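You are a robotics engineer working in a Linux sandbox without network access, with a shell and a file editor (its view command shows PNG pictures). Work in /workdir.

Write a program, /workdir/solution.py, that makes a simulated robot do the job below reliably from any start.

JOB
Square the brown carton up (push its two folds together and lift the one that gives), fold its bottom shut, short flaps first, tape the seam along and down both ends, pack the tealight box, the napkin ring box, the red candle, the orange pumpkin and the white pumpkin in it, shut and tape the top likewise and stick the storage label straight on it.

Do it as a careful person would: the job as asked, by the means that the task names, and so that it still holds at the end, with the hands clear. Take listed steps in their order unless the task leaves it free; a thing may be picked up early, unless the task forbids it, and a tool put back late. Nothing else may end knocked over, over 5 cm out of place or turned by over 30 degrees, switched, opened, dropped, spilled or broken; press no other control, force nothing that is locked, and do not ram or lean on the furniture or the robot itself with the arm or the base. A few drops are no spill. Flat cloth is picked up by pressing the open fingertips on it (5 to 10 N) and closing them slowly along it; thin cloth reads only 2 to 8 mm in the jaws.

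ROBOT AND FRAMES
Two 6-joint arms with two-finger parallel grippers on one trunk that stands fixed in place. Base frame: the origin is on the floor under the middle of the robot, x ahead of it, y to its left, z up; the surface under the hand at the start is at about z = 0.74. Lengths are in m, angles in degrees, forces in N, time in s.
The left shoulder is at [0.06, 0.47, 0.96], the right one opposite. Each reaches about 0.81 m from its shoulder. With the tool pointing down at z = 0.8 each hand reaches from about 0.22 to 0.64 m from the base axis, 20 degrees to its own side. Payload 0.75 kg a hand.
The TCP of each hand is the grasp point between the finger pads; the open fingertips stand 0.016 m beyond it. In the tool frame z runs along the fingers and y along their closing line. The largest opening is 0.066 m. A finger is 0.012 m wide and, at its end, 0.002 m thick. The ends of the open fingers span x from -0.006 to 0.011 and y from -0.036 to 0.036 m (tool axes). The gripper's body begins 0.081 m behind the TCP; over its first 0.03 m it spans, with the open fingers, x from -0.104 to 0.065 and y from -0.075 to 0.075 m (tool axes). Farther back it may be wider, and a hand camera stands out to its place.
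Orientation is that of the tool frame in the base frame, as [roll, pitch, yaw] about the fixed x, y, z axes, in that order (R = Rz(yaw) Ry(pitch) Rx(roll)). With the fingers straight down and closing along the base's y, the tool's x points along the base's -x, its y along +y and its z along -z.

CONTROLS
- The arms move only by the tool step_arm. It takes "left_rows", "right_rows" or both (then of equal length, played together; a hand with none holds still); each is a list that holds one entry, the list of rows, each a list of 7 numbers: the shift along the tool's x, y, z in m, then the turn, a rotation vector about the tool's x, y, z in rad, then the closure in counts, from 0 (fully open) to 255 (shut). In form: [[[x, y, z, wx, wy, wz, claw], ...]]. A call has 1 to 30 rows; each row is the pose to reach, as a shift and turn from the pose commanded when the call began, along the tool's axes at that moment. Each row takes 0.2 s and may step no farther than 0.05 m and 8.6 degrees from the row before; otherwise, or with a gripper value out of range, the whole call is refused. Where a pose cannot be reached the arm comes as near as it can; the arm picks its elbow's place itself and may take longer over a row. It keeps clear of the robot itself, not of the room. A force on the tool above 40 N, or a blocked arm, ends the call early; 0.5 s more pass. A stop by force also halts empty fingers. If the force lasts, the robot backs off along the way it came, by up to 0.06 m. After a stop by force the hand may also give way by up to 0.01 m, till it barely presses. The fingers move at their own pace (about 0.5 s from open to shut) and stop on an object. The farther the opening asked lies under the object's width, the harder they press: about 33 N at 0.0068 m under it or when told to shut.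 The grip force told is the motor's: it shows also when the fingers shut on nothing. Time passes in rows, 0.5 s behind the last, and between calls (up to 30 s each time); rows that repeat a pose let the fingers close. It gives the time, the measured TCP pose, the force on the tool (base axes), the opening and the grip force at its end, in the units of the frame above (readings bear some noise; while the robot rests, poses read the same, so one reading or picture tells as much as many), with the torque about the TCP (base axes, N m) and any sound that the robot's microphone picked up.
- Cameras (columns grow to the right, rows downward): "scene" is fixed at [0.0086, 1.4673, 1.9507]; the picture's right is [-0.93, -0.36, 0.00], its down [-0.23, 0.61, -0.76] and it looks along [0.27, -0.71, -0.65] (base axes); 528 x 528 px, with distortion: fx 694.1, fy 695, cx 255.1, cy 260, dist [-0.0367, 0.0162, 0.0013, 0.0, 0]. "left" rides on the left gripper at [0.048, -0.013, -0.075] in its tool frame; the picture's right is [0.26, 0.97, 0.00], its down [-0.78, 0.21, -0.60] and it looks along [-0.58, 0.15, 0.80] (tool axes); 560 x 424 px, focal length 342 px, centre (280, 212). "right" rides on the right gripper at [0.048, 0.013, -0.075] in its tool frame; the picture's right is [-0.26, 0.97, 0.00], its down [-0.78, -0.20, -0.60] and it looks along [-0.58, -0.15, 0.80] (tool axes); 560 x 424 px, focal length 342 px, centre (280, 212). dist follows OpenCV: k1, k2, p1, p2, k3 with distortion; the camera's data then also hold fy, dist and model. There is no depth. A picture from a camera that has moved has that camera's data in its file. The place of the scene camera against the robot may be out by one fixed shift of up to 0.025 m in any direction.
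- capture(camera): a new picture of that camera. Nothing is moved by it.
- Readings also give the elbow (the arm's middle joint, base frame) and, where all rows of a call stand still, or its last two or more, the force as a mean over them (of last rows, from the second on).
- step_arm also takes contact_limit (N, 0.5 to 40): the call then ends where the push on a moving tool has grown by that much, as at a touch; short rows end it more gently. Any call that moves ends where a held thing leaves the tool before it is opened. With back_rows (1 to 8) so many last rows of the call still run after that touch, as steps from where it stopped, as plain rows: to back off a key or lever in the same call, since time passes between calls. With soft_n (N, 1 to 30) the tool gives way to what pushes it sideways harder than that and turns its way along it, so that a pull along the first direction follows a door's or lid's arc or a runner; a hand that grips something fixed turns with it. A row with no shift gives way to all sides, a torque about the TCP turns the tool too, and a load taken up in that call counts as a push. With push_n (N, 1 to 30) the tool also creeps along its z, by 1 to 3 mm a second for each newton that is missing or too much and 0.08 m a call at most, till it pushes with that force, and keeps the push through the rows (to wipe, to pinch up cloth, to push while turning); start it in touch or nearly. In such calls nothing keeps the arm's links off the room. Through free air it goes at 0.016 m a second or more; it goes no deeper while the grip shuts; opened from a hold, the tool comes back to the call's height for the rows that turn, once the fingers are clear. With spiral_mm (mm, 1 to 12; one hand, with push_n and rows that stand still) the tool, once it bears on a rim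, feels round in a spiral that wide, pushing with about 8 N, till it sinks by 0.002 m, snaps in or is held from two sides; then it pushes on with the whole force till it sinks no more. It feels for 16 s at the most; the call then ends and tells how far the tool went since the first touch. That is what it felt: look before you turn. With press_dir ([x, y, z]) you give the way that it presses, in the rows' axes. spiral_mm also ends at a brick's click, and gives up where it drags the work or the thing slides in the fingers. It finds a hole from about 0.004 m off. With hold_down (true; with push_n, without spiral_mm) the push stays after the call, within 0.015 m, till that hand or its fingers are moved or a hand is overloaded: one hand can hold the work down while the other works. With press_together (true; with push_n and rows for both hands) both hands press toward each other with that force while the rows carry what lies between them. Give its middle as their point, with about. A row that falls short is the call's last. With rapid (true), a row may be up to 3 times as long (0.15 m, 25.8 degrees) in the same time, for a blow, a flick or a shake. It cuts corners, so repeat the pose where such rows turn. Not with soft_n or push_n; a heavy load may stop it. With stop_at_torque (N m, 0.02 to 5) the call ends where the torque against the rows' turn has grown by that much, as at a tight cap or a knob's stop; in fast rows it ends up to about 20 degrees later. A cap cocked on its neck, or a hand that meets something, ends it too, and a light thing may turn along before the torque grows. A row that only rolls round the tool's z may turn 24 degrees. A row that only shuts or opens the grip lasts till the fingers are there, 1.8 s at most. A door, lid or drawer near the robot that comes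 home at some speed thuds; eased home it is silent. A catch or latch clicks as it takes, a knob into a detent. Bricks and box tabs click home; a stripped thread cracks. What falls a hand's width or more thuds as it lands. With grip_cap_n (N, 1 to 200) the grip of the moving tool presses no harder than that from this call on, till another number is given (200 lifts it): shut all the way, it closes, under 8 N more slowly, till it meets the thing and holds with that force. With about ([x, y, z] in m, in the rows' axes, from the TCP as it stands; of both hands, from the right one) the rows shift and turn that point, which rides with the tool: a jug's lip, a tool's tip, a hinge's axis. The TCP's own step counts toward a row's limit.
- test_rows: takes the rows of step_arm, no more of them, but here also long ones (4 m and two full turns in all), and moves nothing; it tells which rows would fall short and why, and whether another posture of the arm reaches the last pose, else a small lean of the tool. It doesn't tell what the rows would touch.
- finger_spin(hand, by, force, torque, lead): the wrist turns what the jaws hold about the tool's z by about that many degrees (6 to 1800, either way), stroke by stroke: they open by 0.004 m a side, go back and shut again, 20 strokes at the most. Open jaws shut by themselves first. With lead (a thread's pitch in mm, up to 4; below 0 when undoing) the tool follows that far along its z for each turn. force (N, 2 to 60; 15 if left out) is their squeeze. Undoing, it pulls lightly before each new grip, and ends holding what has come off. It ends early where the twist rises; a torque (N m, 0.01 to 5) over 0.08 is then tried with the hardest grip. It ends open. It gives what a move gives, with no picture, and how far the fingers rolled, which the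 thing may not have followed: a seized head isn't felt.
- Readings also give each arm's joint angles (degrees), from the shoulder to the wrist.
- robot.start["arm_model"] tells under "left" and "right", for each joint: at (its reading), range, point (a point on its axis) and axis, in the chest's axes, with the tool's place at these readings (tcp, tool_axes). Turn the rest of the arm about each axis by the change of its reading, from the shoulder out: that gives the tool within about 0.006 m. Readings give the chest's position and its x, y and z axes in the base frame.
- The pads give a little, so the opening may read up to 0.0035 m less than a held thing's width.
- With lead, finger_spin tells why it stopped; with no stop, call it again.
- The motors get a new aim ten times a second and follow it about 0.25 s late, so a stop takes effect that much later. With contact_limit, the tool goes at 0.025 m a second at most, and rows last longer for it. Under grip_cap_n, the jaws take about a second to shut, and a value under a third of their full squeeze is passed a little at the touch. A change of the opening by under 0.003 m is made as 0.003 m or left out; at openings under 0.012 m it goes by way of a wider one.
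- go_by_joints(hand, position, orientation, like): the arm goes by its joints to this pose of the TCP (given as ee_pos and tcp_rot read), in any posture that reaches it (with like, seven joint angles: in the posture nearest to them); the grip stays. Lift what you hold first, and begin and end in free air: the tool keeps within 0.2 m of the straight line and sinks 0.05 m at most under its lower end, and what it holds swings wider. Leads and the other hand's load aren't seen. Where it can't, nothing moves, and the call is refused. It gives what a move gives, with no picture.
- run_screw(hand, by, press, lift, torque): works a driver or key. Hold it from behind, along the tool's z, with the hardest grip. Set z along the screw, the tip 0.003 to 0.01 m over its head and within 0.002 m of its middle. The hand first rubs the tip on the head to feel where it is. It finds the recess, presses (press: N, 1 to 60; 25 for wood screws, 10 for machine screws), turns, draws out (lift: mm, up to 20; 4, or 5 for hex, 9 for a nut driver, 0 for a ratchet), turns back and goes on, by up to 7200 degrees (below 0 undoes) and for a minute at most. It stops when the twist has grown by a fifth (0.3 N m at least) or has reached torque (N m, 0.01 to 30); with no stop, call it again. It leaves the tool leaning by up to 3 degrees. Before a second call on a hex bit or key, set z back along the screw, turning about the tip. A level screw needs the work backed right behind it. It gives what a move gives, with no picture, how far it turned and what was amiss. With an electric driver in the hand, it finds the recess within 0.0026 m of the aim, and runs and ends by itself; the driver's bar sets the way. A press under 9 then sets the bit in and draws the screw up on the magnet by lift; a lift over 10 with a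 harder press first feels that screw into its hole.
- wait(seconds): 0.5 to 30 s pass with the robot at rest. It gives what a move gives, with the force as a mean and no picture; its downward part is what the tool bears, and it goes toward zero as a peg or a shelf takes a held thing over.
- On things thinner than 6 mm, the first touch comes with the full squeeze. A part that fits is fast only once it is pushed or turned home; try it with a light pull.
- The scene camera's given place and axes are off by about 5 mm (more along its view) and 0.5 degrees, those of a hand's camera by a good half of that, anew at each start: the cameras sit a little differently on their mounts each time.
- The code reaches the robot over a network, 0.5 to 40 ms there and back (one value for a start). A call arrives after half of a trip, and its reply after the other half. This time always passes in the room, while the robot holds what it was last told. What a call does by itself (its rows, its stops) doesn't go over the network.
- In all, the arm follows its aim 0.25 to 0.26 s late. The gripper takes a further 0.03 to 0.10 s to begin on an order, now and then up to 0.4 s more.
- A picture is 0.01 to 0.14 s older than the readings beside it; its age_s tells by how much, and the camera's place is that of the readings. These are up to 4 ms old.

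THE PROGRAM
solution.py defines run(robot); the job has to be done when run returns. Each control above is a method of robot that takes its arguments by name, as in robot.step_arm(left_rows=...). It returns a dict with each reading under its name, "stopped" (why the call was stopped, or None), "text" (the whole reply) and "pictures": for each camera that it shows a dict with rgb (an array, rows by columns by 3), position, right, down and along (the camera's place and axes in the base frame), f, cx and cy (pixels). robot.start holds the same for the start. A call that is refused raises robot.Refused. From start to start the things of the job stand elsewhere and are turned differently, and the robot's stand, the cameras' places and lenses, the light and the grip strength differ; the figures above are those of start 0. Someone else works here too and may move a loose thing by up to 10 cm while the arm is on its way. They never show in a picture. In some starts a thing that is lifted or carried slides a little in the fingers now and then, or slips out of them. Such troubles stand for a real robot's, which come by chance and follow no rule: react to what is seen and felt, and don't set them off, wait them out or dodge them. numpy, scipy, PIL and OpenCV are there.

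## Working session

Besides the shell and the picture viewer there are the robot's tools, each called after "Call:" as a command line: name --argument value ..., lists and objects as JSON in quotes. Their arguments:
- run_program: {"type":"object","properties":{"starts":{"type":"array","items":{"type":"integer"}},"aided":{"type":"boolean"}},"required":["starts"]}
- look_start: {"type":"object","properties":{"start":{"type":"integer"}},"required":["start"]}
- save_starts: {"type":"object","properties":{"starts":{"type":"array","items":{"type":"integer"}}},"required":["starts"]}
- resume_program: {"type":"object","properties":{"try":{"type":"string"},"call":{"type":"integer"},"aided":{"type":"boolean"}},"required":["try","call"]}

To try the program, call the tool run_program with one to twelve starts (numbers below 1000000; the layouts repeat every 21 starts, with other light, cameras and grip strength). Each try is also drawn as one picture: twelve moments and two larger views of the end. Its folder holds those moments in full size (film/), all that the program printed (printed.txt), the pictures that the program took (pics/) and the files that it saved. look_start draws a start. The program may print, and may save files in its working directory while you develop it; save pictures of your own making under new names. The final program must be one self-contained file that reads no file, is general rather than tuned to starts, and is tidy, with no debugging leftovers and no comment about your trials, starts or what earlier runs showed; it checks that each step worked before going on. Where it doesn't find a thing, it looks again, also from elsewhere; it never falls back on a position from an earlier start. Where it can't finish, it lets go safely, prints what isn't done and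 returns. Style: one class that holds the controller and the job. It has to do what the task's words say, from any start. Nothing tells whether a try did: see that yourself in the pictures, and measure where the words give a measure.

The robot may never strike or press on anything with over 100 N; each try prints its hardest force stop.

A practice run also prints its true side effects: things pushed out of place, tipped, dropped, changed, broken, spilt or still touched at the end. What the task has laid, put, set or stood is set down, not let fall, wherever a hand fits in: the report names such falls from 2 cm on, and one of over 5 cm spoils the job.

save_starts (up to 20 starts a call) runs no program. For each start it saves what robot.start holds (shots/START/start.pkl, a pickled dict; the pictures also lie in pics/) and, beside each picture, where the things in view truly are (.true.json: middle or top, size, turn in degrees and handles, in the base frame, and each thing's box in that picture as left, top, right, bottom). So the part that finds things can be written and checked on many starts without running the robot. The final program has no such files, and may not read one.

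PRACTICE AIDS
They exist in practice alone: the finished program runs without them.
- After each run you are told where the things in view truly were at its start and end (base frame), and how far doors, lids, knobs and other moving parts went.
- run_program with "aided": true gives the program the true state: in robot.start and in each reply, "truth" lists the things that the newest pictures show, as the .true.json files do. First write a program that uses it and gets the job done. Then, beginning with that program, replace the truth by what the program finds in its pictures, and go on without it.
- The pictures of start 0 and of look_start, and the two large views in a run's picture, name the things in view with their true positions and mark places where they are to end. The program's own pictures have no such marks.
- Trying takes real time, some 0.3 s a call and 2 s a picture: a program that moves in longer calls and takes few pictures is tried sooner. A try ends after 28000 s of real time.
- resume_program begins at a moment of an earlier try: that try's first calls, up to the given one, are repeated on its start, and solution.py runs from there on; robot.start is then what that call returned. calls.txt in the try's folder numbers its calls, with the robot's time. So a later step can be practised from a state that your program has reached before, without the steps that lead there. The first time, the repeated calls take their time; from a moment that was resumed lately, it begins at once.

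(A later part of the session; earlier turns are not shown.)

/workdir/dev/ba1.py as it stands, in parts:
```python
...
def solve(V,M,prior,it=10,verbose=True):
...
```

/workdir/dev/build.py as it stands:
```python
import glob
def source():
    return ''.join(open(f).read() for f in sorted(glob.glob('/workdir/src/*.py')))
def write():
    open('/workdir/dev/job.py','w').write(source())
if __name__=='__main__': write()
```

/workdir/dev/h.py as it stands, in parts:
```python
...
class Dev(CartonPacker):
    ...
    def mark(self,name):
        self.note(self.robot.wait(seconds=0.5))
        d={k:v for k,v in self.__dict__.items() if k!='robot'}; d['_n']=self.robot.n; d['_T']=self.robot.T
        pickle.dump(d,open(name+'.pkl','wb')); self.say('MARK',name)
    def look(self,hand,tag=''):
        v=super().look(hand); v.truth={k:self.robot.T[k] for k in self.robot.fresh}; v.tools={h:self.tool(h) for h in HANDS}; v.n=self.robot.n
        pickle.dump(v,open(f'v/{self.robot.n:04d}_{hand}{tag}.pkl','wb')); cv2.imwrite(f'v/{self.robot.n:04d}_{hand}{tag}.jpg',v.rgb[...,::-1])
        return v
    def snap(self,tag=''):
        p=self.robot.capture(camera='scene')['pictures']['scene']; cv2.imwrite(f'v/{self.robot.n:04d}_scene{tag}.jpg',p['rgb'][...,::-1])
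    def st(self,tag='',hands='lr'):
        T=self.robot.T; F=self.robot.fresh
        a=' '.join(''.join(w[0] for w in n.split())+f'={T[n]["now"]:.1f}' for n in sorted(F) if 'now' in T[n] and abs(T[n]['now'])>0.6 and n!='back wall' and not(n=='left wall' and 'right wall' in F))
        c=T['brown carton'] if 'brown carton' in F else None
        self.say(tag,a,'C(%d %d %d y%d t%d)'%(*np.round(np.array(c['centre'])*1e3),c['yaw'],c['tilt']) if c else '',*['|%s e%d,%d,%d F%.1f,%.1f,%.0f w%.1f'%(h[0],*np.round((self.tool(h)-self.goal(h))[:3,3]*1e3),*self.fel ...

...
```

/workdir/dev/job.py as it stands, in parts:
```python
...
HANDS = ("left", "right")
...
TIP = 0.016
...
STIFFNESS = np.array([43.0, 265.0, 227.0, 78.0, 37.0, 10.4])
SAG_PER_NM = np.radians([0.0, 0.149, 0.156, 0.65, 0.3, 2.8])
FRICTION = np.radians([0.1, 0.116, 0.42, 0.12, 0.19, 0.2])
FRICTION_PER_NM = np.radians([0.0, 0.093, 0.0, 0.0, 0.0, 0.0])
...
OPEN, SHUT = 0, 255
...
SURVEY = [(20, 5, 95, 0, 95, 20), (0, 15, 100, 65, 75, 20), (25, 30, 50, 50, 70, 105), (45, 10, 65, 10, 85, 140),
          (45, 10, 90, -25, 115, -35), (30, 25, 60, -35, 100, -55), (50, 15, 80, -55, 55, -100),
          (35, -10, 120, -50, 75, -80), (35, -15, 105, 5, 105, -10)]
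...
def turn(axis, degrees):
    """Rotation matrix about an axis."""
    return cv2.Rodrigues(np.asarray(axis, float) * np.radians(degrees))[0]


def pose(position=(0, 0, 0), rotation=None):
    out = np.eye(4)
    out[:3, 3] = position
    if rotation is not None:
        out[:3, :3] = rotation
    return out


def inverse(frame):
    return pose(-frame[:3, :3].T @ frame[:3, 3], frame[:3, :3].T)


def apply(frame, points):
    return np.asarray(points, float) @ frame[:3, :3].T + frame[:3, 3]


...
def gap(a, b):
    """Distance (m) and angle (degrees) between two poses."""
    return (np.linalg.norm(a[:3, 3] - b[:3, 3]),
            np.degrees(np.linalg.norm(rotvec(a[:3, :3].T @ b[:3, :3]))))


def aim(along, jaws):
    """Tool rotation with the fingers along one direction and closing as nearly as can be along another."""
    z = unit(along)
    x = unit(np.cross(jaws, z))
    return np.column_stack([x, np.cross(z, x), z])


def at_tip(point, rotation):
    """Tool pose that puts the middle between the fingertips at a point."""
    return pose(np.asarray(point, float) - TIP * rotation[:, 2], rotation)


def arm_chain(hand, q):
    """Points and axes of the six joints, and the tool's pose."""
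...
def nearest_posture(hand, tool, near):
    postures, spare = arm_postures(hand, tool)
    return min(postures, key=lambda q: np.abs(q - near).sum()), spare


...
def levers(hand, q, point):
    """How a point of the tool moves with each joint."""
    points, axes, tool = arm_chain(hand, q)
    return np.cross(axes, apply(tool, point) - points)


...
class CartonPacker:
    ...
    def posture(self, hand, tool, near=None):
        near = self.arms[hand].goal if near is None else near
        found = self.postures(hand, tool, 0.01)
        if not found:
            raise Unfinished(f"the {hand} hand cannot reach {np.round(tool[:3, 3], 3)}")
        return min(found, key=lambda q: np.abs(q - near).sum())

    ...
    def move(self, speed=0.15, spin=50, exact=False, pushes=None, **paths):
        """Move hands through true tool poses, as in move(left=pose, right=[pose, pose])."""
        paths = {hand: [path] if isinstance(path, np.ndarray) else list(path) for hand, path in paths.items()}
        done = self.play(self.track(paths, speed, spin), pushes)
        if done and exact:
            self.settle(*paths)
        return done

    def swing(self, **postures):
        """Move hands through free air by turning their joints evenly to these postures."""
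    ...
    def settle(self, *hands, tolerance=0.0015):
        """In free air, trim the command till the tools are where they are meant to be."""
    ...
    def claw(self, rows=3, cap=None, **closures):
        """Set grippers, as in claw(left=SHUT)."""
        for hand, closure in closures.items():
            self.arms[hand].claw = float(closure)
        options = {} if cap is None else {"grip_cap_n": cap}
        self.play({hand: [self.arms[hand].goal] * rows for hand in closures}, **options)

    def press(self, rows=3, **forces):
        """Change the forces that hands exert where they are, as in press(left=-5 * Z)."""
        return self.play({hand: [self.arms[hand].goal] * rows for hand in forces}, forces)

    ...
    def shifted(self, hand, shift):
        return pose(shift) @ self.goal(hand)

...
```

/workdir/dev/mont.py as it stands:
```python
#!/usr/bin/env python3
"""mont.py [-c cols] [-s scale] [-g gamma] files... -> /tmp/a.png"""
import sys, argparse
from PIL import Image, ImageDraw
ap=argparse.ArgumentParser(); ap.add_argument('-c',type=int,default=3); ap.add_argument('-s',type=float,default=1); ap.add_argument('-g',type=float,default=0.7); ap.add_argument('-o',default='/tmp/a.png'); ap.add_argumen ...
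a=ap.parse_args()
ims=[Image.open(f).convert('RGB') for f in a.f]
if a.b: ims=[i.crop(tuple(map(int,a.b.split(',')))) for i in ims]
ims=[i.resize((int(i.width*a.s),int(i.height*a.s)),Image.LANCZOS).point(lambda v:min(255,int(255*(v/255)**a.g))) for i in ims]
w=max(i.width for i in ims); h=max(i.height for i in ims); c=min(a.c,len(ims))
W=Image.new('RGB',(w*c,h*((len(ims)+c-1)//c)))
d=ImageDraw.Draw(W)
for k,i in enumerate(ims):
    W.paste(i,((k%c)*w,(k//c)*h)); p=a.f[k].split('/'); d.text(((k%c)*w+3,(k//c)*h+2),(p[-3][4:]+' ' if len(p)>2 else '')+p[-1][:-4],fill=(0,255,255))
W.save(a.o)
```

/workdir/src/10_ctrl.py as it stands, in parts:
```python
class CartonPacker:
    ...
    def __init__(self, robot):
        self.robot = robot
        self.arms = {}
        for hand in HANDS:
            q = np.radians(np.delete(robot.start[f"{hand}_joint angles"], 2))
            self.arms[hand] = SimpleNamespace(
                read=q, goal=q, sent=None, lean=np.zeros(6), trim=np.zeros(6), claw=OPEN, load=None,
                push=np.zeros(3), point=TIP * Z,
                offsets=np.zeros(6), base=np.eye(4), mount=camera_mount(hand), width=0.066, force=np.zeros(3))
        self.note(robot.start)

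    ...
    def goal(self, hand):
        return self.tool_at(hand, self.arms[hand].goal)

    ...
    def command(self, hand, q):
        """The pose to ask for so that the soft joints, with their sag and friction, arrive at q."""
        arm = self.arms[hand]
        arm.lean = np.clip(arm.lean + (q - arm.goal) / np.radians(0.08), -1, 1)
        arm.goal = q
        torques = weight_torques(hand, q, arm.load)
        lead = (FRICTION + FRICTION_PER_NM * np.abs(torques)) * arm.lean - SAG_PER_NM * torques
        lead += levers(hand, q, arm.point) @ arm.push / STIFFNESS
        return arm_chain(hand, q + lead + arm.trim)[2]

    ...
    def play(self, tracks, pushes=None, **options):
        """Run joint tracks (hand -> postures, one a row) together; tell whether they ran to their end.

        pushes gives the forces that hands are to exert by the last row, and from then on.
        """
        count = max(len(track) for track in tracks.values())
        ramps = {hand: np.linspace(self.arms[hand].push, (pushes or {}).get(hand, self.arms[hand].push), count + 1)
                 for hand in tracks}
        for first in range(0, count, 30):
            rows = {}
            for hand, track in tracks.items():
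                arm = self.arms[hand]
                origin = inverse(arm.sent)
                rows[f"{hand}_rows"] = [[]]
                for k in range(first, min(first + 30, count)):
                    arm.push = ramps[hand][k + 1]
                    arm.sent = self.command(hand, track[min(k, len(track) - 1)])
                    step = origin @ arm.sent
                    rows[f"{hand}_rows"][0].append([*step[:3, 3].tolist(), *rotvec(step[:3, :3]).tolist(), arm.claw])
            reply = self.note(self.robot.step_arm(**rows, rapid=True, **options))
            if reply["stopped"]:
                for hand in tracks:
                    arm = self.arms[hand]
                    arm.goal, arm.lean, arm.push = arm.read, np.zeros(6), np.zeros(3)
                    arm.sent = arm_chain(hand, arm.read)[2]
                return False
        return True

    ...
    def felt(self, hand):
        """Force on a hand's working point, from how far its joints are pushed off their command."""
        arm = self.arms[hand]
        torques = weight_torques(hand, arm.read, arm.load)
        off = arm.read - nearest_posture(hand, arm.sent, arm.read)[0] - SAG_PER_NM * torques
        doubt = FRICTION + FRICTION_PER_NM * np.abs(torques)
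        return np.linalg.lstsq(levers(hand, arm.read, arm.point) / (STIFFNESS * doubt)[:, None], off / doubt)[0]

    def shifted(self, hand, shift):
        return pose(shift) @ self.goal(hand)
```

```bash
cd /workdir
cat > solution.py <<'E'
import sys; sys.path.insert(0,'/workdir/dev')
from h import *
def run(robot):
    J=Dev(robot,'005_start5/cal'); F=J.flat
    def go(**k): J.swing(**{h:J.posture(h,T,np.radians(SURVEY[0])) for h,T in k.items()})
    def lf(p,t): return F@at_tip(p,turn(X,-t)@aim(-Z,X))
    G=pose([0.34-0.0014,-0.489+0.004,0.769],turn(Z,10))
    H=J.H=pose([0.058,0,0.011],aim(-Z,Y))
    go(right=pose([0,0,0.1])@G@H,left=lf([0.0,0.0,0.12],42))
    J.move(right=G@H,left=lf([0.0,0.0,0.025],42),exact=True,speed=0.08)
    J.move(left=lf([0.0,0.0,0.005],42),speed=0.02)
    J.claw(right=SHUT); J.st('grip')
    RO=np.array([0.243,-0.033,0])
    J.move(right=[G@pose([0.25,0,-0.029])@pose([0,0,0.003],turn(Y,a))@pose([-0.25,0,0.029])@H for a in (10,20,30,40,50)])
    J.move(right=J.shifted('right',[0,0,0.1])); J.look('right'); J.st('up'); print(J.robot.T.get('red tape gun'))
    J.arms['right'].point=apply(inverse(H),RO); J.arms['right'].load=(0.3,apply(inverse(H),[0.125,0.01,0]))
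    def gun(p,al,yaw=0):
        R=turn(Z,yaw)@turn(X,-al)@np.column_stack([-Z,-Y,-X]); return F@pose(np.array(p)-R@RO,R)@H
    q=J.posture('right',gun([0,-0.25,0.10],10)); print(np.degrees(q))
    J.swing(right=q); J.settle('right'); J.look('left');J.look('right'); J.st('hang'); print(J.robot.T.get('red tape gun'))
    J.mark('hang')
    J.move(right=gun([0,-0.25,0.035],10))
    for z in (0.025,0.02,0.016):
        J.move(right=gun([0,-0.25,z],10),speed=0.02); J.st(z,'r')
    for y in (-0.23,-0.2,-0.17,-0.14):
        J.move(right=gun([0,y,0.016],10),speed=0.04); J.st(y,'r')
    J.look('left'); J.snap()
    J.mark('laid')
    J.move(right=gun([0,-0.13,0.06],10),speed=0.04); J.st('air','r')
    J.look('left'); J.snap(); print([t for k,t in J.robot.T.items() if 'tape' in k])
E
python3 dev/dry.py 2>&1 | tail -3
```

```text
  File "/workdir/dev/job.py", line 238, in posture
    raise Unfinished(f"the {hand} hand cannot reach {np.round(tool[:3, 3], 3)}")
job.Unfinished: the right hand cannot reach [ 0.493 -0.458  0.916]
```

```bash
cd /workdir && sed -i 's/for a in (10,20,30,40,50)/for a in (10,)/; s/J.shifted(.right.,\[0,0,0.1\])/J.shifted("right",[-0.05,0,0.12])/' solution.py; python3 dev/dry.py 2>&1 | tail -3
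```

```text
dry ok 25
```

Call:
resume_program --try "005_start5" --call 39 --aided true

```text
start 5: the program ran to its end; ended at 76 s after 26 calls; force stops 0; side effects: decor carton left is still touched; tape gun is still touched; picture: runs/020_start5/film.png
truly, at the start (base frame, m): brown carton middle [0.45, -0.015, 0.742], turned -90.0 degrees; tealight box middle [0.5, 0.196, 0.758], turned 86.0 degrees; brown carton inside top [0.4, -0.015, 0.828], turned -90.0 degrees; napkin ring box middle [0.525, 0.389, 0.76], turned -142.0 degrees; red candle middle [0.638, 0.074, 0.761], turned 150.0 degrees; orange pumpkin middle [0.412, 0.186, 0.762], turned -51.0 degrees; white pumpkin middle [0.377, 0.388, 0.762], turned 151.0 degrees; storage label middle [0.675, -0.44, 0.815], turned -90.0 degrees; brown carton back bottom flap middle [0.351, -0.185, 0.752], turned to 0.0 degrees (shut 90.0, open 0.0); brown carton front bottom flap middle [0.351, -0.015, 0.742], turned to 0.0 degrees (shut 90.0, open 0.0); brown carton right bottom flap middle [0.355, -0.22, 0.745], turned to -0.0 degrees (shut 90.0, open 0.0); brown carton left bottom flap middle [0.355, 0.02, 0.749], turned to 0.0 degrees (shut 90.0, open 0.0); brown carton back wall middle [0.45, -0.185, 0.752], turned to 178.0 degrees (shut 90.0, open 0.0); brown carton left wall middle [0.45, 0.02, 0.749], turned to 2.0 degrees (shut 90.0, open 0.0); brown carton right wall middle [0.45, -0.22, 0.745], turned to 2.0 degrees (shut 90.0, open 0.0); brown carton back top flap middle [0.549, -0.185, 0.752], turned to 0.0 degrees (shut 90.0, open 0.0)
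truly, at the end (base frame, m): brown carton inside top [0.402, -0.018, 0.828], turned -90.0 degrees; napkin ring box middle [0.525, 0.389, 0.76], turned -142.0 degrees; red candle middle [0.638, 0.074, 0.761], turned 150.0 degrees; white pumpkin middle [0.377, 0.388, 0.762], turned 151.0 degrees; storage label middle [0.675, -0.44, 0.815], turned -90.0 degrees; brown carton left wall middle [0.452, 0.018, 0.749], turned to 2.0 degrees (shut 90.0, open 0.0); red tape gun middle [0.453, -0.168, 0.949], turned -84.0 degrees; brown carton left bottom flap middle [0.357, 0.017, 0.749], turned to 0.0 degrees (shut 90.0, open 0.0); brown carton left top flap middle [0.547, 0.018, 0.749], turned to 0.0 degrees (shut 90.0, open 0.0); brown carton front bottom flap middle [0.353, -0.018, 0.742], turned to 0.0 degrees (shut 90.0, open 0.0); brown carton front top flap middle [0.551, -0.017, 0.742], turned to 0.0 degrees (shut 90.0, open 0.0); brown carton back wall middle [0.452, -0.187, 0.752], turned to 178.0 degrees (shut 90.0, open 0.0); brown carton back bottom flap middle [0.353, -0.188, 0.752], turned to 0.0 degrees (shut 90.0, open 0.0); brown carton back top flap middle [0.551, -0.187, 0.752], turned to 0.0 degrees (shut 90.0, open 0.0); brown carton right wall middle [0.452, -0.223, 0.745], turned to 2.0 degrees (shut 90.0, open 0.0); brown carton right bottom flap middle [0.357, -0.223, 0.745], turned to -0.0 degrees (shut 90.0, open 0.0)
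truly, parts that move: brown carton back bottom flap turns from 90 (shut) to 0 (open) degrees: 0 at the start, 0 to 0 on the way, 0 at the end; brown carton front bottom flap turns from 90 (shut) to 0 (open) degrees: 0 at the start, 0 to 0 on the way, 0 at the end; brown carton right bottom flap turns from 90 (shut) to 0 (open) degrees: -0 at the start, -0 to -0 on the way, -0 at the end; brown carton left bottom flap turns from 90 (shut) to 0 (open) degrees: 0 at the start, 0 to 0 on the way, 0 at the end; brown carton back wall turns from 90 (shut) to 0 (open) degrees: 178 at the start, 178 to 178 on the way, 178 at the end; brown carton left wall turns from 90 (shut) to 0 (open) degrees: 2 at the start, 2 to 2 on the way, 2 at the end; brown carton right wall turns from 90 (shut) to 0 (open) degrees: 2 at the start, 2 to 2 on the way, 2 at the end; brown carton back top flap turns from 90 (shut) to 0 (open) degrees: 0 at the start, 0 to 0 on the way, 0 at the end
resumed 39 48.0 48.0
[43 57s] grip lw=2.0 C(451 -17 742 y-90 t0) |l e2,-3,9 F-1.8,2.5,9 w65.9 |r e-1,-1,-1 F0.0,-0.2,8 w21.7
[46 59s] up lw=2.0 C(452 -17 742 y-90 t0) |l e2,-3,9 F-2.2,3.1,11 w65.9 |r e-3,1,-3 F-0.5,0.3,-5 w21.7
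{'name': 'red tape gun', 'centre': [0.385, -0.453, 0.915], 'size': [0.307, 0.125, 0.058], 'yaw': 10.0, 'tilt': 11, 'foot_top_z': [0.857, 0.973], 'handles': [[0.297, -0.487, 0.933]]}
[  49.7048    4.2125  134.8769 -126.7293   66.1311  -43.6208]
[50 63s] hang rw=2.0  |l e2,-3,9 F-2.2,3.1,11 w65.9 |r e1,1,0 F-0.1,0.4,-2 w21.7
{'name': 'red tape gun', 'centre': [0.451, -0.289, 0.991], 'size': [0.307, 0.125, 0.058], 'yaw': -85.0, 'tilt': 91, 'foot_top_z': [0.828, 1.154], 'handles': [[0.45, -0.254, 1.079]]}
[51 64s] MARK hang
[53 66s] 0.025 rw=2.0  |r e1,1,-2 F-0.3,0.1,-0 w21.7
[54 68s] 0.02 rw=2.0  |r e2,3,3 F-0.7,-0.2,1 w21.7
[55 68s] 0.016 rw=2.0  |r e3,3,7 F-1.4,-0.7,1 w21.7
[56 69s] -0.23 rw=2.0  |r e5,3,7 F0.9,-0.3,1 w21.7
[57 71s] -0.2 rw=2.0  |r e5,3,7 F0.3,-0.4,1 w21.7
[58 72s] -0.17 rw=2.0  |r e4,2,7 F0.8,-0.1,2 w21.7
[59 73s] -0.14 rw=2.0  |r e4,3,7 F0.8,0.1,2 w21.7
[62 74s] MARK laid
[63 76s] air lw=2.0  |r e3,2,-2 F1.8,1.2,-1 w21.7
[{'name': 'red tape gun', 'centre': [0.453, -0.168, 0.949], 'size': [0.307, 0.125, 0.058], 'yaw': -84.0, 'tilt': 91, 'foot_top_z': [0.786, 1.112], 'handles': [[0.452, -0.133, 1.037]]}]
```

```bash
cd /workdir && rm /tmp/a.png; python3 dev/mont.py -c 4 -s 0.8 -g 0.6 runs/020_start5/v/*.jpg
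```

```text
(no output)
```

View /tmp/a.png

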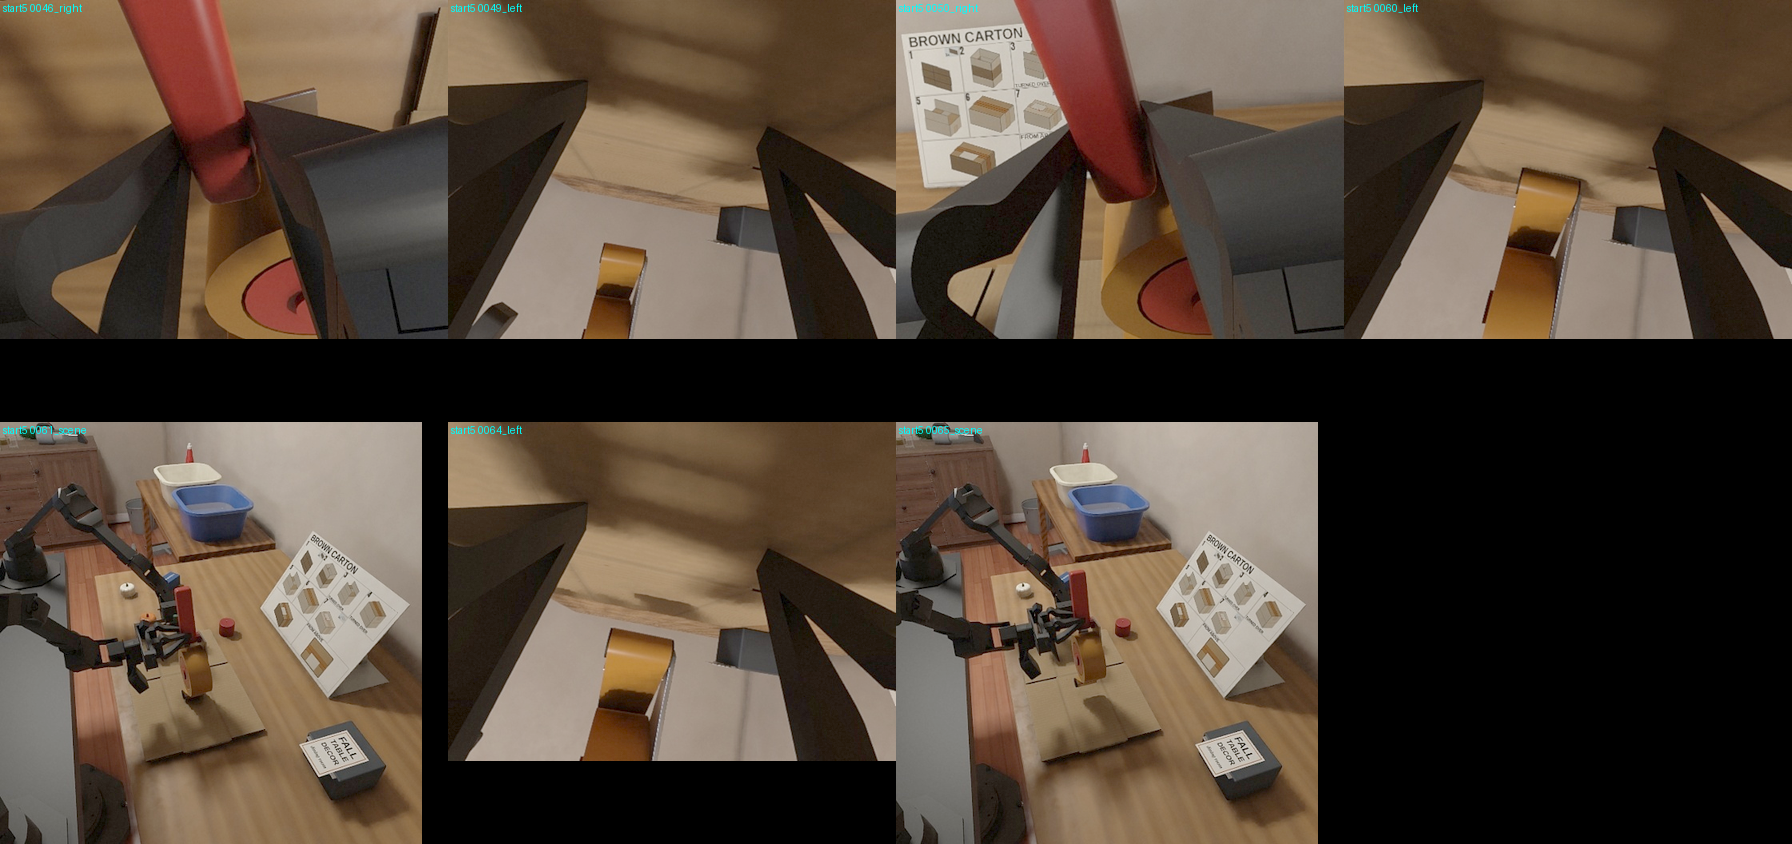

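```bash
cd /workdir && cat > solution.py <<'E'
import sys; sys.path.insert(0,'/workdir/dev')
from h import *
def run(robot):
    J=Dev(robot,'020_start5/hang'); F=J.flat; H=J.H
    RO=np.array([0.243,-0.033,0])
    def gun(p,al,yaw=0):
        R=turn(Z,yaw)@turn(X,-al)@np.column_stack([-Z,-Y,-X]); return F@pose(np.array(p)-R@RO,R)@H
    for al,f in ((10,8),(10,16),(35,8),(-20,8),(-38,8),(-48,8)):
        J.move(right=gun([0,-0.22,0.04],al))
        J.move(right=gun([0,-0.22,0.022],al),speed=0.03)
        J.press(right=-f*Z,rows=6)
        J.move(right=gun([0,-0.18,0.022],al),speed=0.03); J.st((al,f),'r')
        J.press(right=0*Z)
        J.move(right=gun([0,-0.17,0.05],al),speed=0.03); J.st('air','r')
        J.look('left')
    J.snap()
E
python3 dev/dry.py 2>&1 | tail -3
```

```text
dry ok 51
```

Call:
resume_program --try "020_start5" --call 51 --aided true

```text
start 5: the program ran to its end; ended at 117 s after 43 calls; force stops 0; side effects: decor carton left is still touched; tape gun is still touched; picture: runs/021_start5/film.png
truly, at the start (base frame, m): brown carton middle [0.45, -0.015, 0.742], turned -90.0 degrees; tealight box middle [0.5, 0.196, 0.758], turned 86.0 degrees; brown carton inside top [0.4, -0.015, 0.828], turned -90.0 degrees; napkin ring box middle [0.525, 0.389, 0.76], turned -142.0 degrees; red candle middle [0.638, 0.074, 0.761], turned 150.0 degrees; orange pumpkin middle [0.412, 0.186, 0.762], turned -51.0 degrees; white pumpkin middle [0.377, 0.388, 0.762], turned 151.0 degrees; storage label middle [0.675, -0.44, 0.815], turned -90.0 degrees; brown carton back bottom flap middle [0.351, -0.185, 0.752], turned to 0.0 degrees (shut 90.0, open 0.0); brown carton front bottom flap middle [0.351, -0.015, 0.742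], turned to 0.0 degrees (shut 90.0, open 0.0); brown carton right bottom flap middle [0.355, -0.22, 0.745], turned to -0.0 degrees (shut 90.0, open 0.0); brown carton left bottom flap middle [0.355, 0.02, 0.749], turned to 0.0 degrees (shut 90.0, open 0.0); brown carton back wall middle [0.45, -0.185, 0.752], turned to 178.0 degrees (shut 90.0, open 0.0); brown carton left wall middle [0.45, 0.02, 0.749], turned to 2.0 degrees (shut 90.0, open 0.0); brown carton right wall middle [0.45, -0.22, 0.745], turned to 2.0 degrees (shut 90.0, open 0.0); brown carton back top flap middle [0.549, -0.185, 0.752], turned to 0.0 degrees (shut 90.0, open 0.0)
truly, at the end (base frame, m): tealight box middle [0.5, 0.196, 0.758], turned 86.0 degrees; brown carton inside top [0.404, -0.018, 0.828], turned -91.0 degrees; napkin ring box middle [0.525, 0.389, 0.76], turned -142.0 degrees; red candle middle [0.638, 0.074, 0.761], turned 150.0 degrees; orange pumpkin middle [0.412, 0.186, 0.762], turned -51.0 degrees; white pumpkin middle [0.377, 0.388, 0.762], turned 151.0 degrees; storage label middle [0.675, -0.44, 0.815], turned -90.0 degrees; brown carton left wall middle [0.454, 0.017, 0.749], turned to 2.0 degrees (shut 90.0, open 0.0); red tape gun middle [0.45, -0.327, 0.848], turned 92.0 degrees; brown carton left bottom flap middle [0.359, 0.018, 0.749], turned to 0.0 degrees (shut 90.0, open 0.0); brown carton left top flap middle [0.549, 0.016, 0.749], turned to 0.0 degrees (shut 90.0, open 0.0); brown carton front bottom flap middle [0.355, -0.017, 0.742], turned to 0.0 degrees (shut 90.0, open 0.0); brown carton front top flap middle [0.553, -0.02, 0.742], turned to 0.0 degrees (shut 90.0, open 0.0); brown carton back wall middle [0.452, -0.188, 0.752], turned to 178.0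 degrees (shut 90.0, open 0.0); brown carton right wall middle [0.451, -0.224, 0.745], turned to 2.0 degrees (shut 90.0, open 0.0); brown carton right bottom flap middle [0.356, -0.222, 0.745], turned to 0.0 degrees (shut 90.0, open 0.0)
truly, parts that move: brown carton back bottom flap turns from 90 (shut) to 0 (open) degrees: 0 at the start, 0 to 0 on the way, 0 at the end; brown carton front bottom flap turns from 90 (shut) to 0 (open) degrees: 0 at the start, 0 to 0 on the way, 0 at the end; brown carton right bottom flap turns from 90 (shut) to 0 (open) degrees: -0 at the start, -0 to -0 on the way, 0 at the end; brown carton left bottom flap turns from 90 (shut) to 0 (open) degrees: 0 at the start, 0 to 0 on the way, 0 at the end; brown carton back wall turns from 90 (shut) to 0 (open) degrees: 178 at the start, 178 to 178 on the way, 178 at the end; brown carton left wall turns from 90 (shut) to 0 (open) degrees: 2 at the start, 2 to 2 on the way, 2 at the end; brown carton right wall turns from 90 (shut) to 0 (open) degrees: 2 at the start, 2 to 2 on the way, 2 at the end; brown carton back top flap turns from 90 (shut) to 0 (open) degrees: 0 at the start, 0 to 0 on the way, 0 at the end
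resumed 51 64.3 64.3
[55 70s] (10, 8) lw=2.0 C(452 -18 742 y-90 t0) |r e6,2,0 F1.2,-0.7,6 w21.7
[57 73s] air lw=2.0 C(452 -18 742 y-90 t0) |r e3,2,-2 F1.7,0.8,-1 w21.7
[62 79s] (10, 16) rw=2.0  |r e2,9,-11 F-2.7,-2.2,11 w24.1
[64 82s] air lw=2.0  |r e4,3,-3 F2.1,1.0,-1 w21.7
[69 88s] (35, 8) lw=2.0  |r e4,2,-8 F0.8,-0.4,5 w22.0
[71 90s] air lw=2.0  |r e2,3,-2 F1.7,1.1,-1 w21.7
[76 97s] (-20, 8) rw=2.0  |r e3,1,-10 F23.6,16.7,-17 w22.5
[78 100s] air lw=2.0  |r e3,2,-3 F4.5,2.6,-3 w21.7
[83 106s] (-38, 8) rw=2.0  |r e3,0,-10 F0.9,-0.0,5 w23.0
[85 108s] air rw=2.0  |r e2,2,-5 F5.2,3.8,-3 w21.7
[90 114s] (-48, 8) rw=2.0  |r e9,-20,3 F2.6,-3.6,5 w22.0
[92 117s] air rw=2.0  |r e1,1,-4 F3.3,2.6,-1 w21.7
```

```bash
cd /workdir && rm /tmp/a.png; python3 dev/mont.py -c 4 -s 0.7 -g 0.6 runs/021_start5/v/*.jpg
```

```text
(no output)
```

View /tmp/a.png

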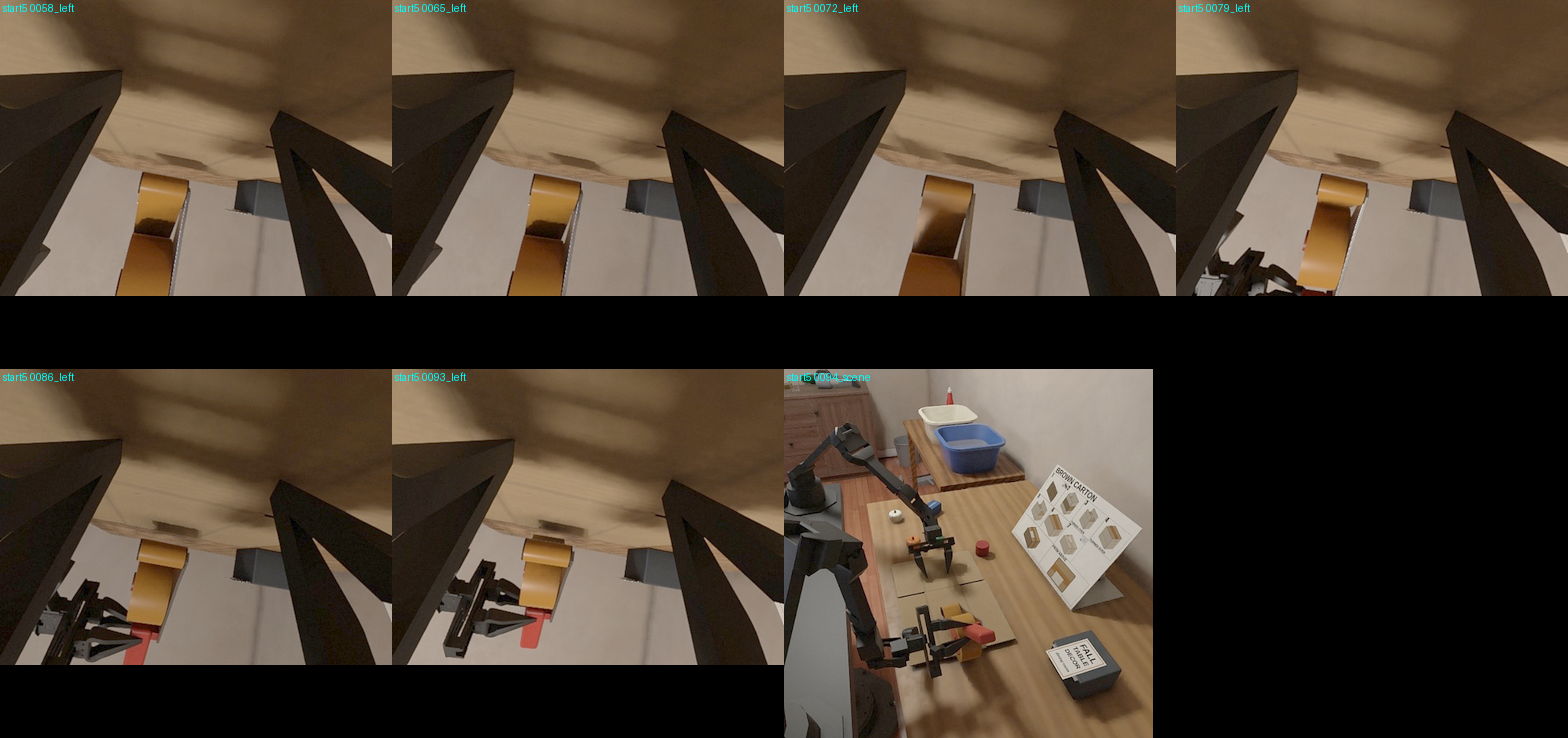

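```bash
cd /workdir
cat > solution.py <<'E'
import sys; sys.path.insert(0,'/workdir/dev')
from h import *
def run(robot):
    J=Dev(robot,'020_start5/hang'); F=J.flat; H=J.H
    RO=np.array([0.243,-0.033,0])
    def lf(p,t): return F@at_tip(p,turn(X,-t)@aim(-Z,X))
    def gun(p,al,yaw=90):
        R=turn(Z,yaw)@turn(X,-al)@np.column_stack([-Z,-Y,-X]); return F@pose(np.array(p)-R@RO,R)@H
    J.move(left=[lf([0,0,0.08],42),lf([0,0.22,0.12],10)])
    J.swing(right=J.posture('right',gun([0,0.03,0.1],0)))
    for al,f in ((0,3),(20,6),(-30,6)):
        J.move(right=gun([0.02,0.03,0.04],al))
        J.move(right=gun([0.02,0.03,0.021],al),speed=0.03)
        J.press(right=-f*Z,rows=6)
        J.move(right=gun([-0.03,0.03,0.021],al),speed=0.03); J.st((al,f),'r')
        J.move(right=gun([-0.07,0.03,0.021],al),speed=0.03); J.st((al,f),'r')
        J.press(right=0*Z)
        J.move(right=gun([-0.08,0.03,0.05],al),speed=0.03); J.st('air','r')
        J.look('left')
    J.snap()
E
python3 dev/dry.py 2>&1 | tail -3
```

```text
  File "/workdir/dev/job.py", line 238, in posture
    raise Unfinished(f"the {hand} hand cannot reach {np.round(tool[:3, 3], 3)}")
job.Unfinished: the right hand cannot reach [0.589 0.012 0.924]
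```

```bash
cd /workdir && sed -i 's/,(-30,6))/,(-15,6))/' solution.py; python3 dev/dry.py 2>&1 | tail -3
```

```text
dry ok 41
```

Call:
resume_program --try "020_start5" --call 51 --aided true

```text
start 5: the program ran to its end; ended at 106 s after 27 calls; force stops 0; side effects: tape gun is still touched; picture: runs/022_start5/film.png
truly, at the start (base frame, m): brown carton middle [0.45, -0.015, 0.742], turned -90.0 degrees; tealight box middle [0.5, 0.196, 0.758], turned 86.0 degrees; brown carton inside top [0.4, -0.015, 0.828], turned -90.0 degrees; napkin ring box middle [0.525, 0.389, 0.76], turned -142.0 degrees; red candle middle [0.638, 0.074, 0.761], turned 150.0 degrees; orange pumpkin middle [0.412, 0.186, 0.762], turned -51.0 degrees; white pumpkin middle [0.377, 0.388, 0.762], turned 151.0 degrees; storage label middle [0.675, -0.44, 0.815], turned -90.0 degrees; brown carton back bottom flap middle [0.351, -0.185, 0.752], turned to 0.0 degrees (shut 90.0, open 0.0); brown carton front bottom flap middle [0.351, -0.015, 0.742], turned to 0.0 degrees (shut 90.0, open 0.0); brown carton right bottom flap middle [0.355, -0.22, 0.745], turned to -0.0 degrees (shut 90.0, open 0.0); brown carton left bottom flap middle [0.355, 0.02, 0.749], turned to 0.0 degrees (shut 90.0, open 0.0); brown carton back wall middle [0.45, -0.185, 0.752], turned to 178.0 degrees (shut 90.0, open 0.0); brown carton left wall middle [0.45, 0.02, 0.749], turned to 2.0 degrees (shut 90.0, open 0.0); brown carton right wall middle [0.45, -0.22, 0.745], turned to 2.0 degrees (shut 90.0, open 0.0); brown carton back top flap middle [0.549, -0.185, 0.752], turned to 0.0 degrees (shut 90.0, open 0.0)
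truly, at the end (base frame, m): brown carton middle [0.451, -0.017, 0.742], turned -90.0 degrees; tealight box middle [0.5, 0.196, 0.758], turned 86.0 degrees; brown carton inside top [0.402, -0.017, 0.828], turned -90.0 degrees; napkin ring box middle [0.525, 0.389, 0.76], turned -142.0 degrees; red candle middle [0.638, 0.074, 0.761], turned 150.0 degrees; orange pumpkin middle [0.412, 0.186, 0.762], turned -51.0 degrees; white pumpkin middle [0.377, 0.388, 0.762], turned 151.0 degrees; storage label middle [0.675, -0.44, 0.815], turned -90.0 degrees; red tape gun middle [0.456, 0.009, 0.911], turned -156.0 degrees; brown carton left wall middle [0.451, 0.018, 0.749], turned to 2.0 degrees (shut 90.0, open 0.0); brown carton left bottom flap middle [0.356, 0.018, 0.748], turned to 0.3 degrees (shut 90.0, open 0.0); brown carton left top flap middle [0.546, 0.018, 0.749], turned to 0.0 degrees (shut 90.0, open 0.0); brown carton front bottom flap middle [0.353, -0.017, 0.742], turned to -0.0 degrees (shut 90.0, open 0.0); brown carton front top flap middle [0.55, -0.017, 0.742], turned to 0.0 degrees (shut 90.0, open 0.0); brown carton back wall middle [0.452, -0.187, 0.752], turned to 178.0 degrees (shut 90.0, open 0.0); brown carton back bottom flap middle [0.353, -0.187, 0.752], turned to 0.0 degrees (shut 90.0, open 0.0)
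truly, parts that move: brown carton back bottom flap turns from 90 (shut) to 0 (open) degrees: 0 at the start, 0 to 0 on the way, 0 at the end; brown carton front bottom flap turns from 90 (shut) to 0 (open) degrees: 0 at the start, 0 to 0 on the way, -0 at the end; brown carton right bottom flap turns from 90 (shut) to 0 (open) degrees: -0 at the start, -0 to -0 on the way, 0 at the end; brown carton left bottom flap turns from 90 (shut) to 0 (open) degrees: 0 at the start, 0 to 0.3 on the way, 0.3 at the end; brown carton back wall turns from 90 (shut) to 0 (open) degrees: 178 at the start, 178 to 178 on the way, 178 at the end; brown carton left wall turns from 90 (shut) to 0 (open) degrees: 2 at the start, 2 to 2 on the way, 2 at the end; brown carton right wall turns from 90 (shut) to 0 (open) degrees: 2 at the start, 2 to 2 on the way, 2 at the end; brown carton back top flap turns from 90 (shut) to 0 (open) degrees: 0 at the start, 0 to 0 on the way, 0 at the end
resumed 51 64.3 64.3
[57 78s] (0, 3) lw=2.0  |r e4,-2,0 F-0.2,-1.1,3 w21.7
[58 80s] (0, 3) lw=2.0  |r e2,-1,0 F-0.6,-1.4,2 w21.7
[60 83s] air lw=2.0  |r e0,0,-6 F0.3,0.1,1 w21.7
[65 89s] (20, 6) lw=2.0 C(451 -17 742 y-90 t0) |r e5,-2,0 F1.4,1.1,1 w21.7
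[66 91s] (20, 6) lw=2.0 C(451 -17 742 y-90 t0) |r e4,-2,0 F1.4,1.2,1 w21.7
[68 94s] air lw=2.0 C(451 -17 742 y-90 t0) |r e1,-1,-5 F-0.4,-1.2,2 w21.7
[73 102s] (-15, 6) lw=2.0 C(451 -17 742 y-90 t0) |r e3,-2,-2 F-0.1,-0.7,6 w21.7
[74 104s] (-15, 6) lw=2.0 C(451 -17 742 y-90 t0) |r e4,-1,-2 F-1.0,-2.2,5 w21.7
[76 106s] air lw=2.0 C(451 -17 742 y-90 t0) |r e1,-1,-5 F-0.3,-1.0,0 w21.7
```

```bash
cd /workdir && rm /tmp/a.png; python3 dev/mont.py -c 4 -s 0.7 -g 0.6 runs/022_start5/v/*.jpg
```

```text
(no output)
```

View /tmp/a.png

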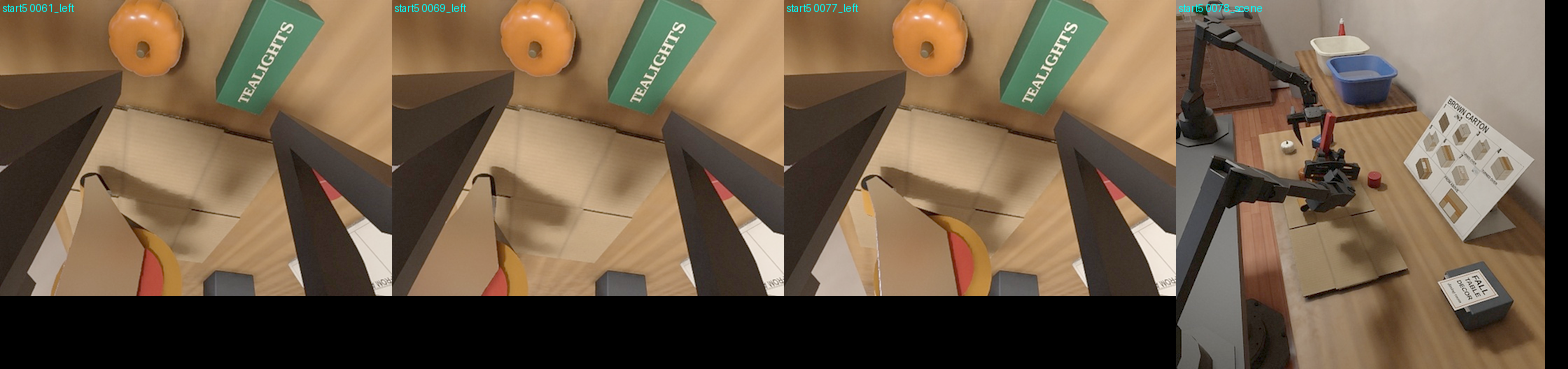

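```bash
cd /workdir && python3 - <<'E'
p='src/10_ctrl.py'; s=open(p).read()
s=s.replace("""        return arm_chain(hand, q + lead + arm.trim)[2]""","""        arm.asked = q + lead + arm.trim
        return arm_chain(hand, arm.asked)[2]""")
s=s.replace("read=q, goal=q, sent=None,","read=q, goal=q, asked=q, sent=None,")
s=s.replace("""                    arm.sent = arm_chain(hand, arm.read)[2]""","""                    arm.asked, arm.sent = arm.read, arm_chain(hand, arm.read)[2]""")
a=s.index("        off = arm.read - nearest_posture(hand, arm.sent"); b=s.index("    def shifted")
s=s[:a]+"""        doubt = FRICTION + FRICTION_PER_NM * np.abs(torques)
        off = (arm.read - arm.asked - SAG_PER_NM * torques) / doubt
        give = levers(hand, arm.read, arm.point) / (STIFFNESS * doubt)[:, None]
        return np.linalg.solve(give.T @ give + np.eye(3) / 15 ** 2, give.T @ off)

"""+s[b:]
open(p,'w').write(s)
E
cat > solution.py <<'E'
import sys; sys.path.insert(0,'/workdir/dev')
from h import *
def run(robot):
    J=Dev(robot,'012_start5/60'); F=J.flat
    PL=J.arms['left'].point=np.array([-0.005,0,TIP]); P=J.arms['right'].point
    def lf(p,t):
        R=turn(X,-t)@aim(-Z,X); return pose(np.array(p)-R@PL,R)
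    def rt(p,t):
        R=turn(X,t)@aim(-Z,Y); return pose(np.array(p)-R@P,R)
    def hold(th,slope,psi,yaw,y,lift,el,er):
        v=0.24*Y+turn(X,-th)@Y*0.17; d=np.linalg.norm(v); b=np.degrees(np.arctan2(-v[2],v[1]))
        R=turn(Z,yaw)@turn(X,-slope)@turn(Y,psi)
        A=d/2*Y-turn(X,b)@Y*0.24
        z=-min((R@(A+s*0.14*X))[2] for s in (-1,1))+0.004*np.cos(np.radians(psi))+lift
        K=F@pose([0,y,z],R)
        return K@lf(d/2*Y,90-el),K@rt(-d/2*Y,90-er),K[:3,1]
    last=[np.array((60,24.4,0,0,-0.04,0,41.6,96.4))]
    def to(*a,f=3,n=3):
        W=[hold(*w) for w in np.linspace(last[0],a,n+1)[1:]]; last[0]=np.array(a)
        J.move(left=[w[0] for w in W],right=[w[1] for w in W],speed=0.06,spin=25,pushes=dict(left=-f*W[-1][2],right=f*W[-1][2])); J.st(a[:4])
    print([gap(J.goal(h),w) for h,w in zip(HANDS,hold(60,24.4,0,0,-0.04,0,90.4,47.6))]); last[0][6:]=90.4,47.6
    to(70,3,0,0,-0.02,0,65,40)
    to(100,0,0,0,-0.02,0.003,35,20)
    to(135,0,0,0,-0.02,0.005,25,15,f=4)
    to(135,0,45,0,-0.02,0.01,25,15,f=4)
    to(135,0,90,10,-0.03,0.01,25,5,f=4); J.snap()
    to(135,0,90,35,-0.05,0.004,25,-15,f=4)
    to(135,0,90,35,-0.05,-0.001,25,-15,f=4,n=1);J.snap()
    J.mark('U135')
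    to(110,0,90,35,-0.05,-0.001,25,-20,f=1.5)
    to(90,0,90,35,-0.05,-0.001,25,-25,f=0)
    to(60,0,90,35,-0.05,-0.001,25,-25,f=0)
    J.look('right'); J.look('left'); J.snap(); J.st()
    J.mark('U')
E
python3 dev/dry.py -v 2>&1 | grep -v '^\[[0-9]' | tail -5
```

```text
dry ok 19
resumed 71 75.8 0.0
[(np.float64(0.0048278237561684275), np.float64(3.9461586758661266e-14)), (np.float64(0.0027442955563135116), np.float64(1.5998829819053614e-14))]
```

Call:
resume_program --try "012_start5" --call 71 --aided true

```text
start 5: the program ran to its end; ended at 96 s after 17 calls; force stops 0; side effects: none; picture: runs/023_start5/film.png
truly, at the start (base frame, m): brown carton middle [0.45, -0.015, 0.742], turned -90.0 degrees; tealight box middle [0.5, 0.196, 0.758], turned 86.0 degrees; brown carton inside top [0.4, -0.015, 0.828], turned -90.0 degrees; napkin ring box middle [0.525, 0.389, 0.76], turned -142.0 degrees; red candle middle [0.638, 0.074, 0.761], turned 150.0 degrees; orange pumpkin middle [0.412, 0.186, 0.762], turned -51.0 degrees; white pumpkin middle [0.377, 0.388, 0.762], turned 151.0 degrees; storage label middle [0.675, -0.44, 0.815], turned -90.0 degrees; brown carton back bottom flap middle [0.351, -0.185, 0.752], turned to 0.0 degrees (shut 90.0, open 0.0); brown carton front bottom flap middle [0.351, -0.015, 0.742], turned to 0.0 degrees (shut 90.0, open 0.0); brown carton right bottom flap middle [0.355, -0.22, 0.745], turned to -0.0 degrees (shut 90.0, open 0.0); brown carton left bottom flap middle [0.355, 0.02, 0.749], turned to 0.0 degrees (shut 90.0, open 0.0); brown carton back wall middle [0.45, -0.185, 0.752], turned to 178.0 degrees (shut 90.0, open 0.0); brown carton left wall middle [0.45, 0.02, 0.749],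 turned to 2.0 degrees (shut 90.0, open 0.0); brown carton right wall middle [0.45, -0.22, 0.745], turned to 2.0 degrees (shut 90.0, open 0.0); brown carton back top flap middle [0.549, -0.185, 0.752], turned to 0.0 degrees (shut 90.0, open 0.0)
truly, at the end (base frame, m): brown carton middle [0.357, -0.069, 0.881], turned -93.0 degrees; tealight box middle [0.5, 0.196, 0.758], turned 86.0 degrees; napkin ring box middle [0.525, 0.389, 0.76], turned -142.0 degrees; red candle middle [0.638, 0.074, 0.761], turned 150.0 degrees; white pumpkin middle [0.377, 0.388, 0.762], turned 151.0 degrees; storage label middle [0.675, -0.44, 0.815], turned -90.0 degrees; brown carton left wall middle [0.451, 0.063, 0.881], turned to 100.2 degrees (shut 90.0, open 0.0); brown carton left bottom flap middle [0.451, 0.063, 0.976], turned to 0.0 degrees (shut 90.0, open 0.0); brown carton left top flap middle [0.451, 0.063, 0.787], turned to 0.0 degrees (shut 90.0, open 0.0); brown carton right wall middle [0.436, -0.18, 0.881], turned to 100.2 degrees (shut 90.0, open 0.0); brown carton back wall middle [0.53, -0.049, 0.881], turned to 79.8 degrees (shut 90.0, open 0.0); brown carton right top flap middle [0.436, -0.18, 0.787], turned to -0.0 degrees (shut 90.0, open 0.0); brown carton right bottom flap middle [0.436, -0.18, 0.976], turned to -0.0 degrees (shut 90.0, open 0.0); brown carton front bottom flap middle [0.357, -0.069, 0.98], turned to 0.3 degrees (shut 90.0, open 0.0); brown carton front top flap middle [0.357, -0.069, 0.783], turned to 0.2 degrees (shut 90.0, open 0.0); brown carton back top flap middle [0.53, -0.049, 0.783], turned to -0.1 degrees (shut 90.0, open 0.0)
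truly, parts that move: brown carton back bottom flap turns from 90 (shut) to 0 (open) degrees: 0 at the start, 0 to 0 on the way, 0 at the end; brown carton front bottom flap turns from 90 (shut) to 0 (open) degrees: 0 at the start, 0 to 0.3 on the way, 0.3 at the end; brown carton right bottom flap turns from 90 (shut) to 0 (open) degrees: -0 at the start, -0 to -0 on the way, -0 at the end; brown carton left bottom flap turns from 90 (shut) to 0 (open) degrees: 0 at the start, 0 to 0 on the way, 0 at the end; brown carton back wall turns from 90 (shut) to 0 (open) degrees: 178 at the start, 45 to 178 on the way, 79.8 at the end; brown carton left wall turns from 90 (shut) to 0 (open) degrees: 2 at the start, 2 to 135 on the way, 100.2 at the end; brown carton right wall turns from 90 (shut) to 0 (open) degrees: 2 at the start, 2 to 135 on the way, 100.2 at the end; brown carton back top flap turns from 90 (shut) to 0 (open) degrees: 0 at the start, -0.1 to 0 on the way, -0.1 at the end
resumed 71 75.8 75.8
[(np.float64(0.0048278237561684275), np.float64(3.9461586758661266e-14)), (np.float64(0.0027442955563135116), np.float64(1.5998829819053614e-14))]
[72 78s] (70, 3, 0, 0) rw=71.3 C(446 27 793 y-89 t26) |l e-3,-5,-1 F2.4,-0.8,-11 w65.9 |r e-2,3,0 F-1.0,-2.9,-3 w65.9
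[73 80s] (100, 0, 0, 0) rw=103.4 C(444 8 819 y-89 t40) |l e-4,-5,1 F-0.3,1.6,-5 w65.9 |r e-7,7,-1 F-1.3,-1.8,-2 w65.9
[74 82s] (135, 0, 0, 0) rw=135.0 C(443 -29 831 y-90 t47) |l e-3,-2,0 F-1.7,5.6,-4 w65.9 |r e-3,1,-2 F-1.6,-5.3,-2 w65.9
[75 84s] (135, 0, 45, 0) rw=135.0 C(382 -30 912 y-126 t60) |l e-2,-1,-1 F0.3,3.1,-3 w65.9 |r e-2,2,-3 F-0.3,-3.6,-3 w65.9
[76 87s] (135, 0, 90, 10) rw=135.0 C(360 -52 894 y-126 t90) |l e1,2,0 F-1.9,6.0,-3 w65.9 |r e-4,3,-2 F-0.3,-3.9,-2 w65.9
[78 89s] (135, 0, 90, 35) rw=135.0 C(374 -112 888 y-100 t90) |l e-2,-1,-1 F-7.4,10.6,-2 w65.9 |r e-1,1,-2 F2.8,-2.5,0 w65.7
[79 90s] (135, 0, 90, 35) rw=135.0 C(374 -112 883 y-100 t90) |l e-2,-1,0 F-4.2,5.9,-2 w65.9 |r e-1,1,-2 F2.7,-2.6,2 w65.7
[81 91s] MARK U135
[82 93s] (110, 0, 90, 35) rw=112.9 C(360 -84 881 y-97 t90) |l e-1,-1,1 F1.8,-3.1,0 w65.9 |r e-6,8,-2 F-0.7,-0.6,-1 w65.9
[83 94s] (90, 0, 90, 35) rw=100.2 C(357 -69 881 y-93 t90) |l e0,-1,1 F0.7,-1.3,-1 w65.9 |r e-1,0,-2 F-0.6,-0.3,0 w65.9
[84 95s] (60, 0, 90, 35) rw=100.2 C(357 -69 881 y-93 t90) |l e0,0,2 F1.3,-2.0,-1 w65.9 |r e0,1,0 F0.7,0.6,1 w65.9
[87 95s]  rw=100.2 C(357 -69 881 y-93 t90) |l e0,0,2 F1.3,-2.0,-1 w65.9 |r e0,1,0 F0.7,0.6,1 w65.9
[88 96s] MARK U
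```

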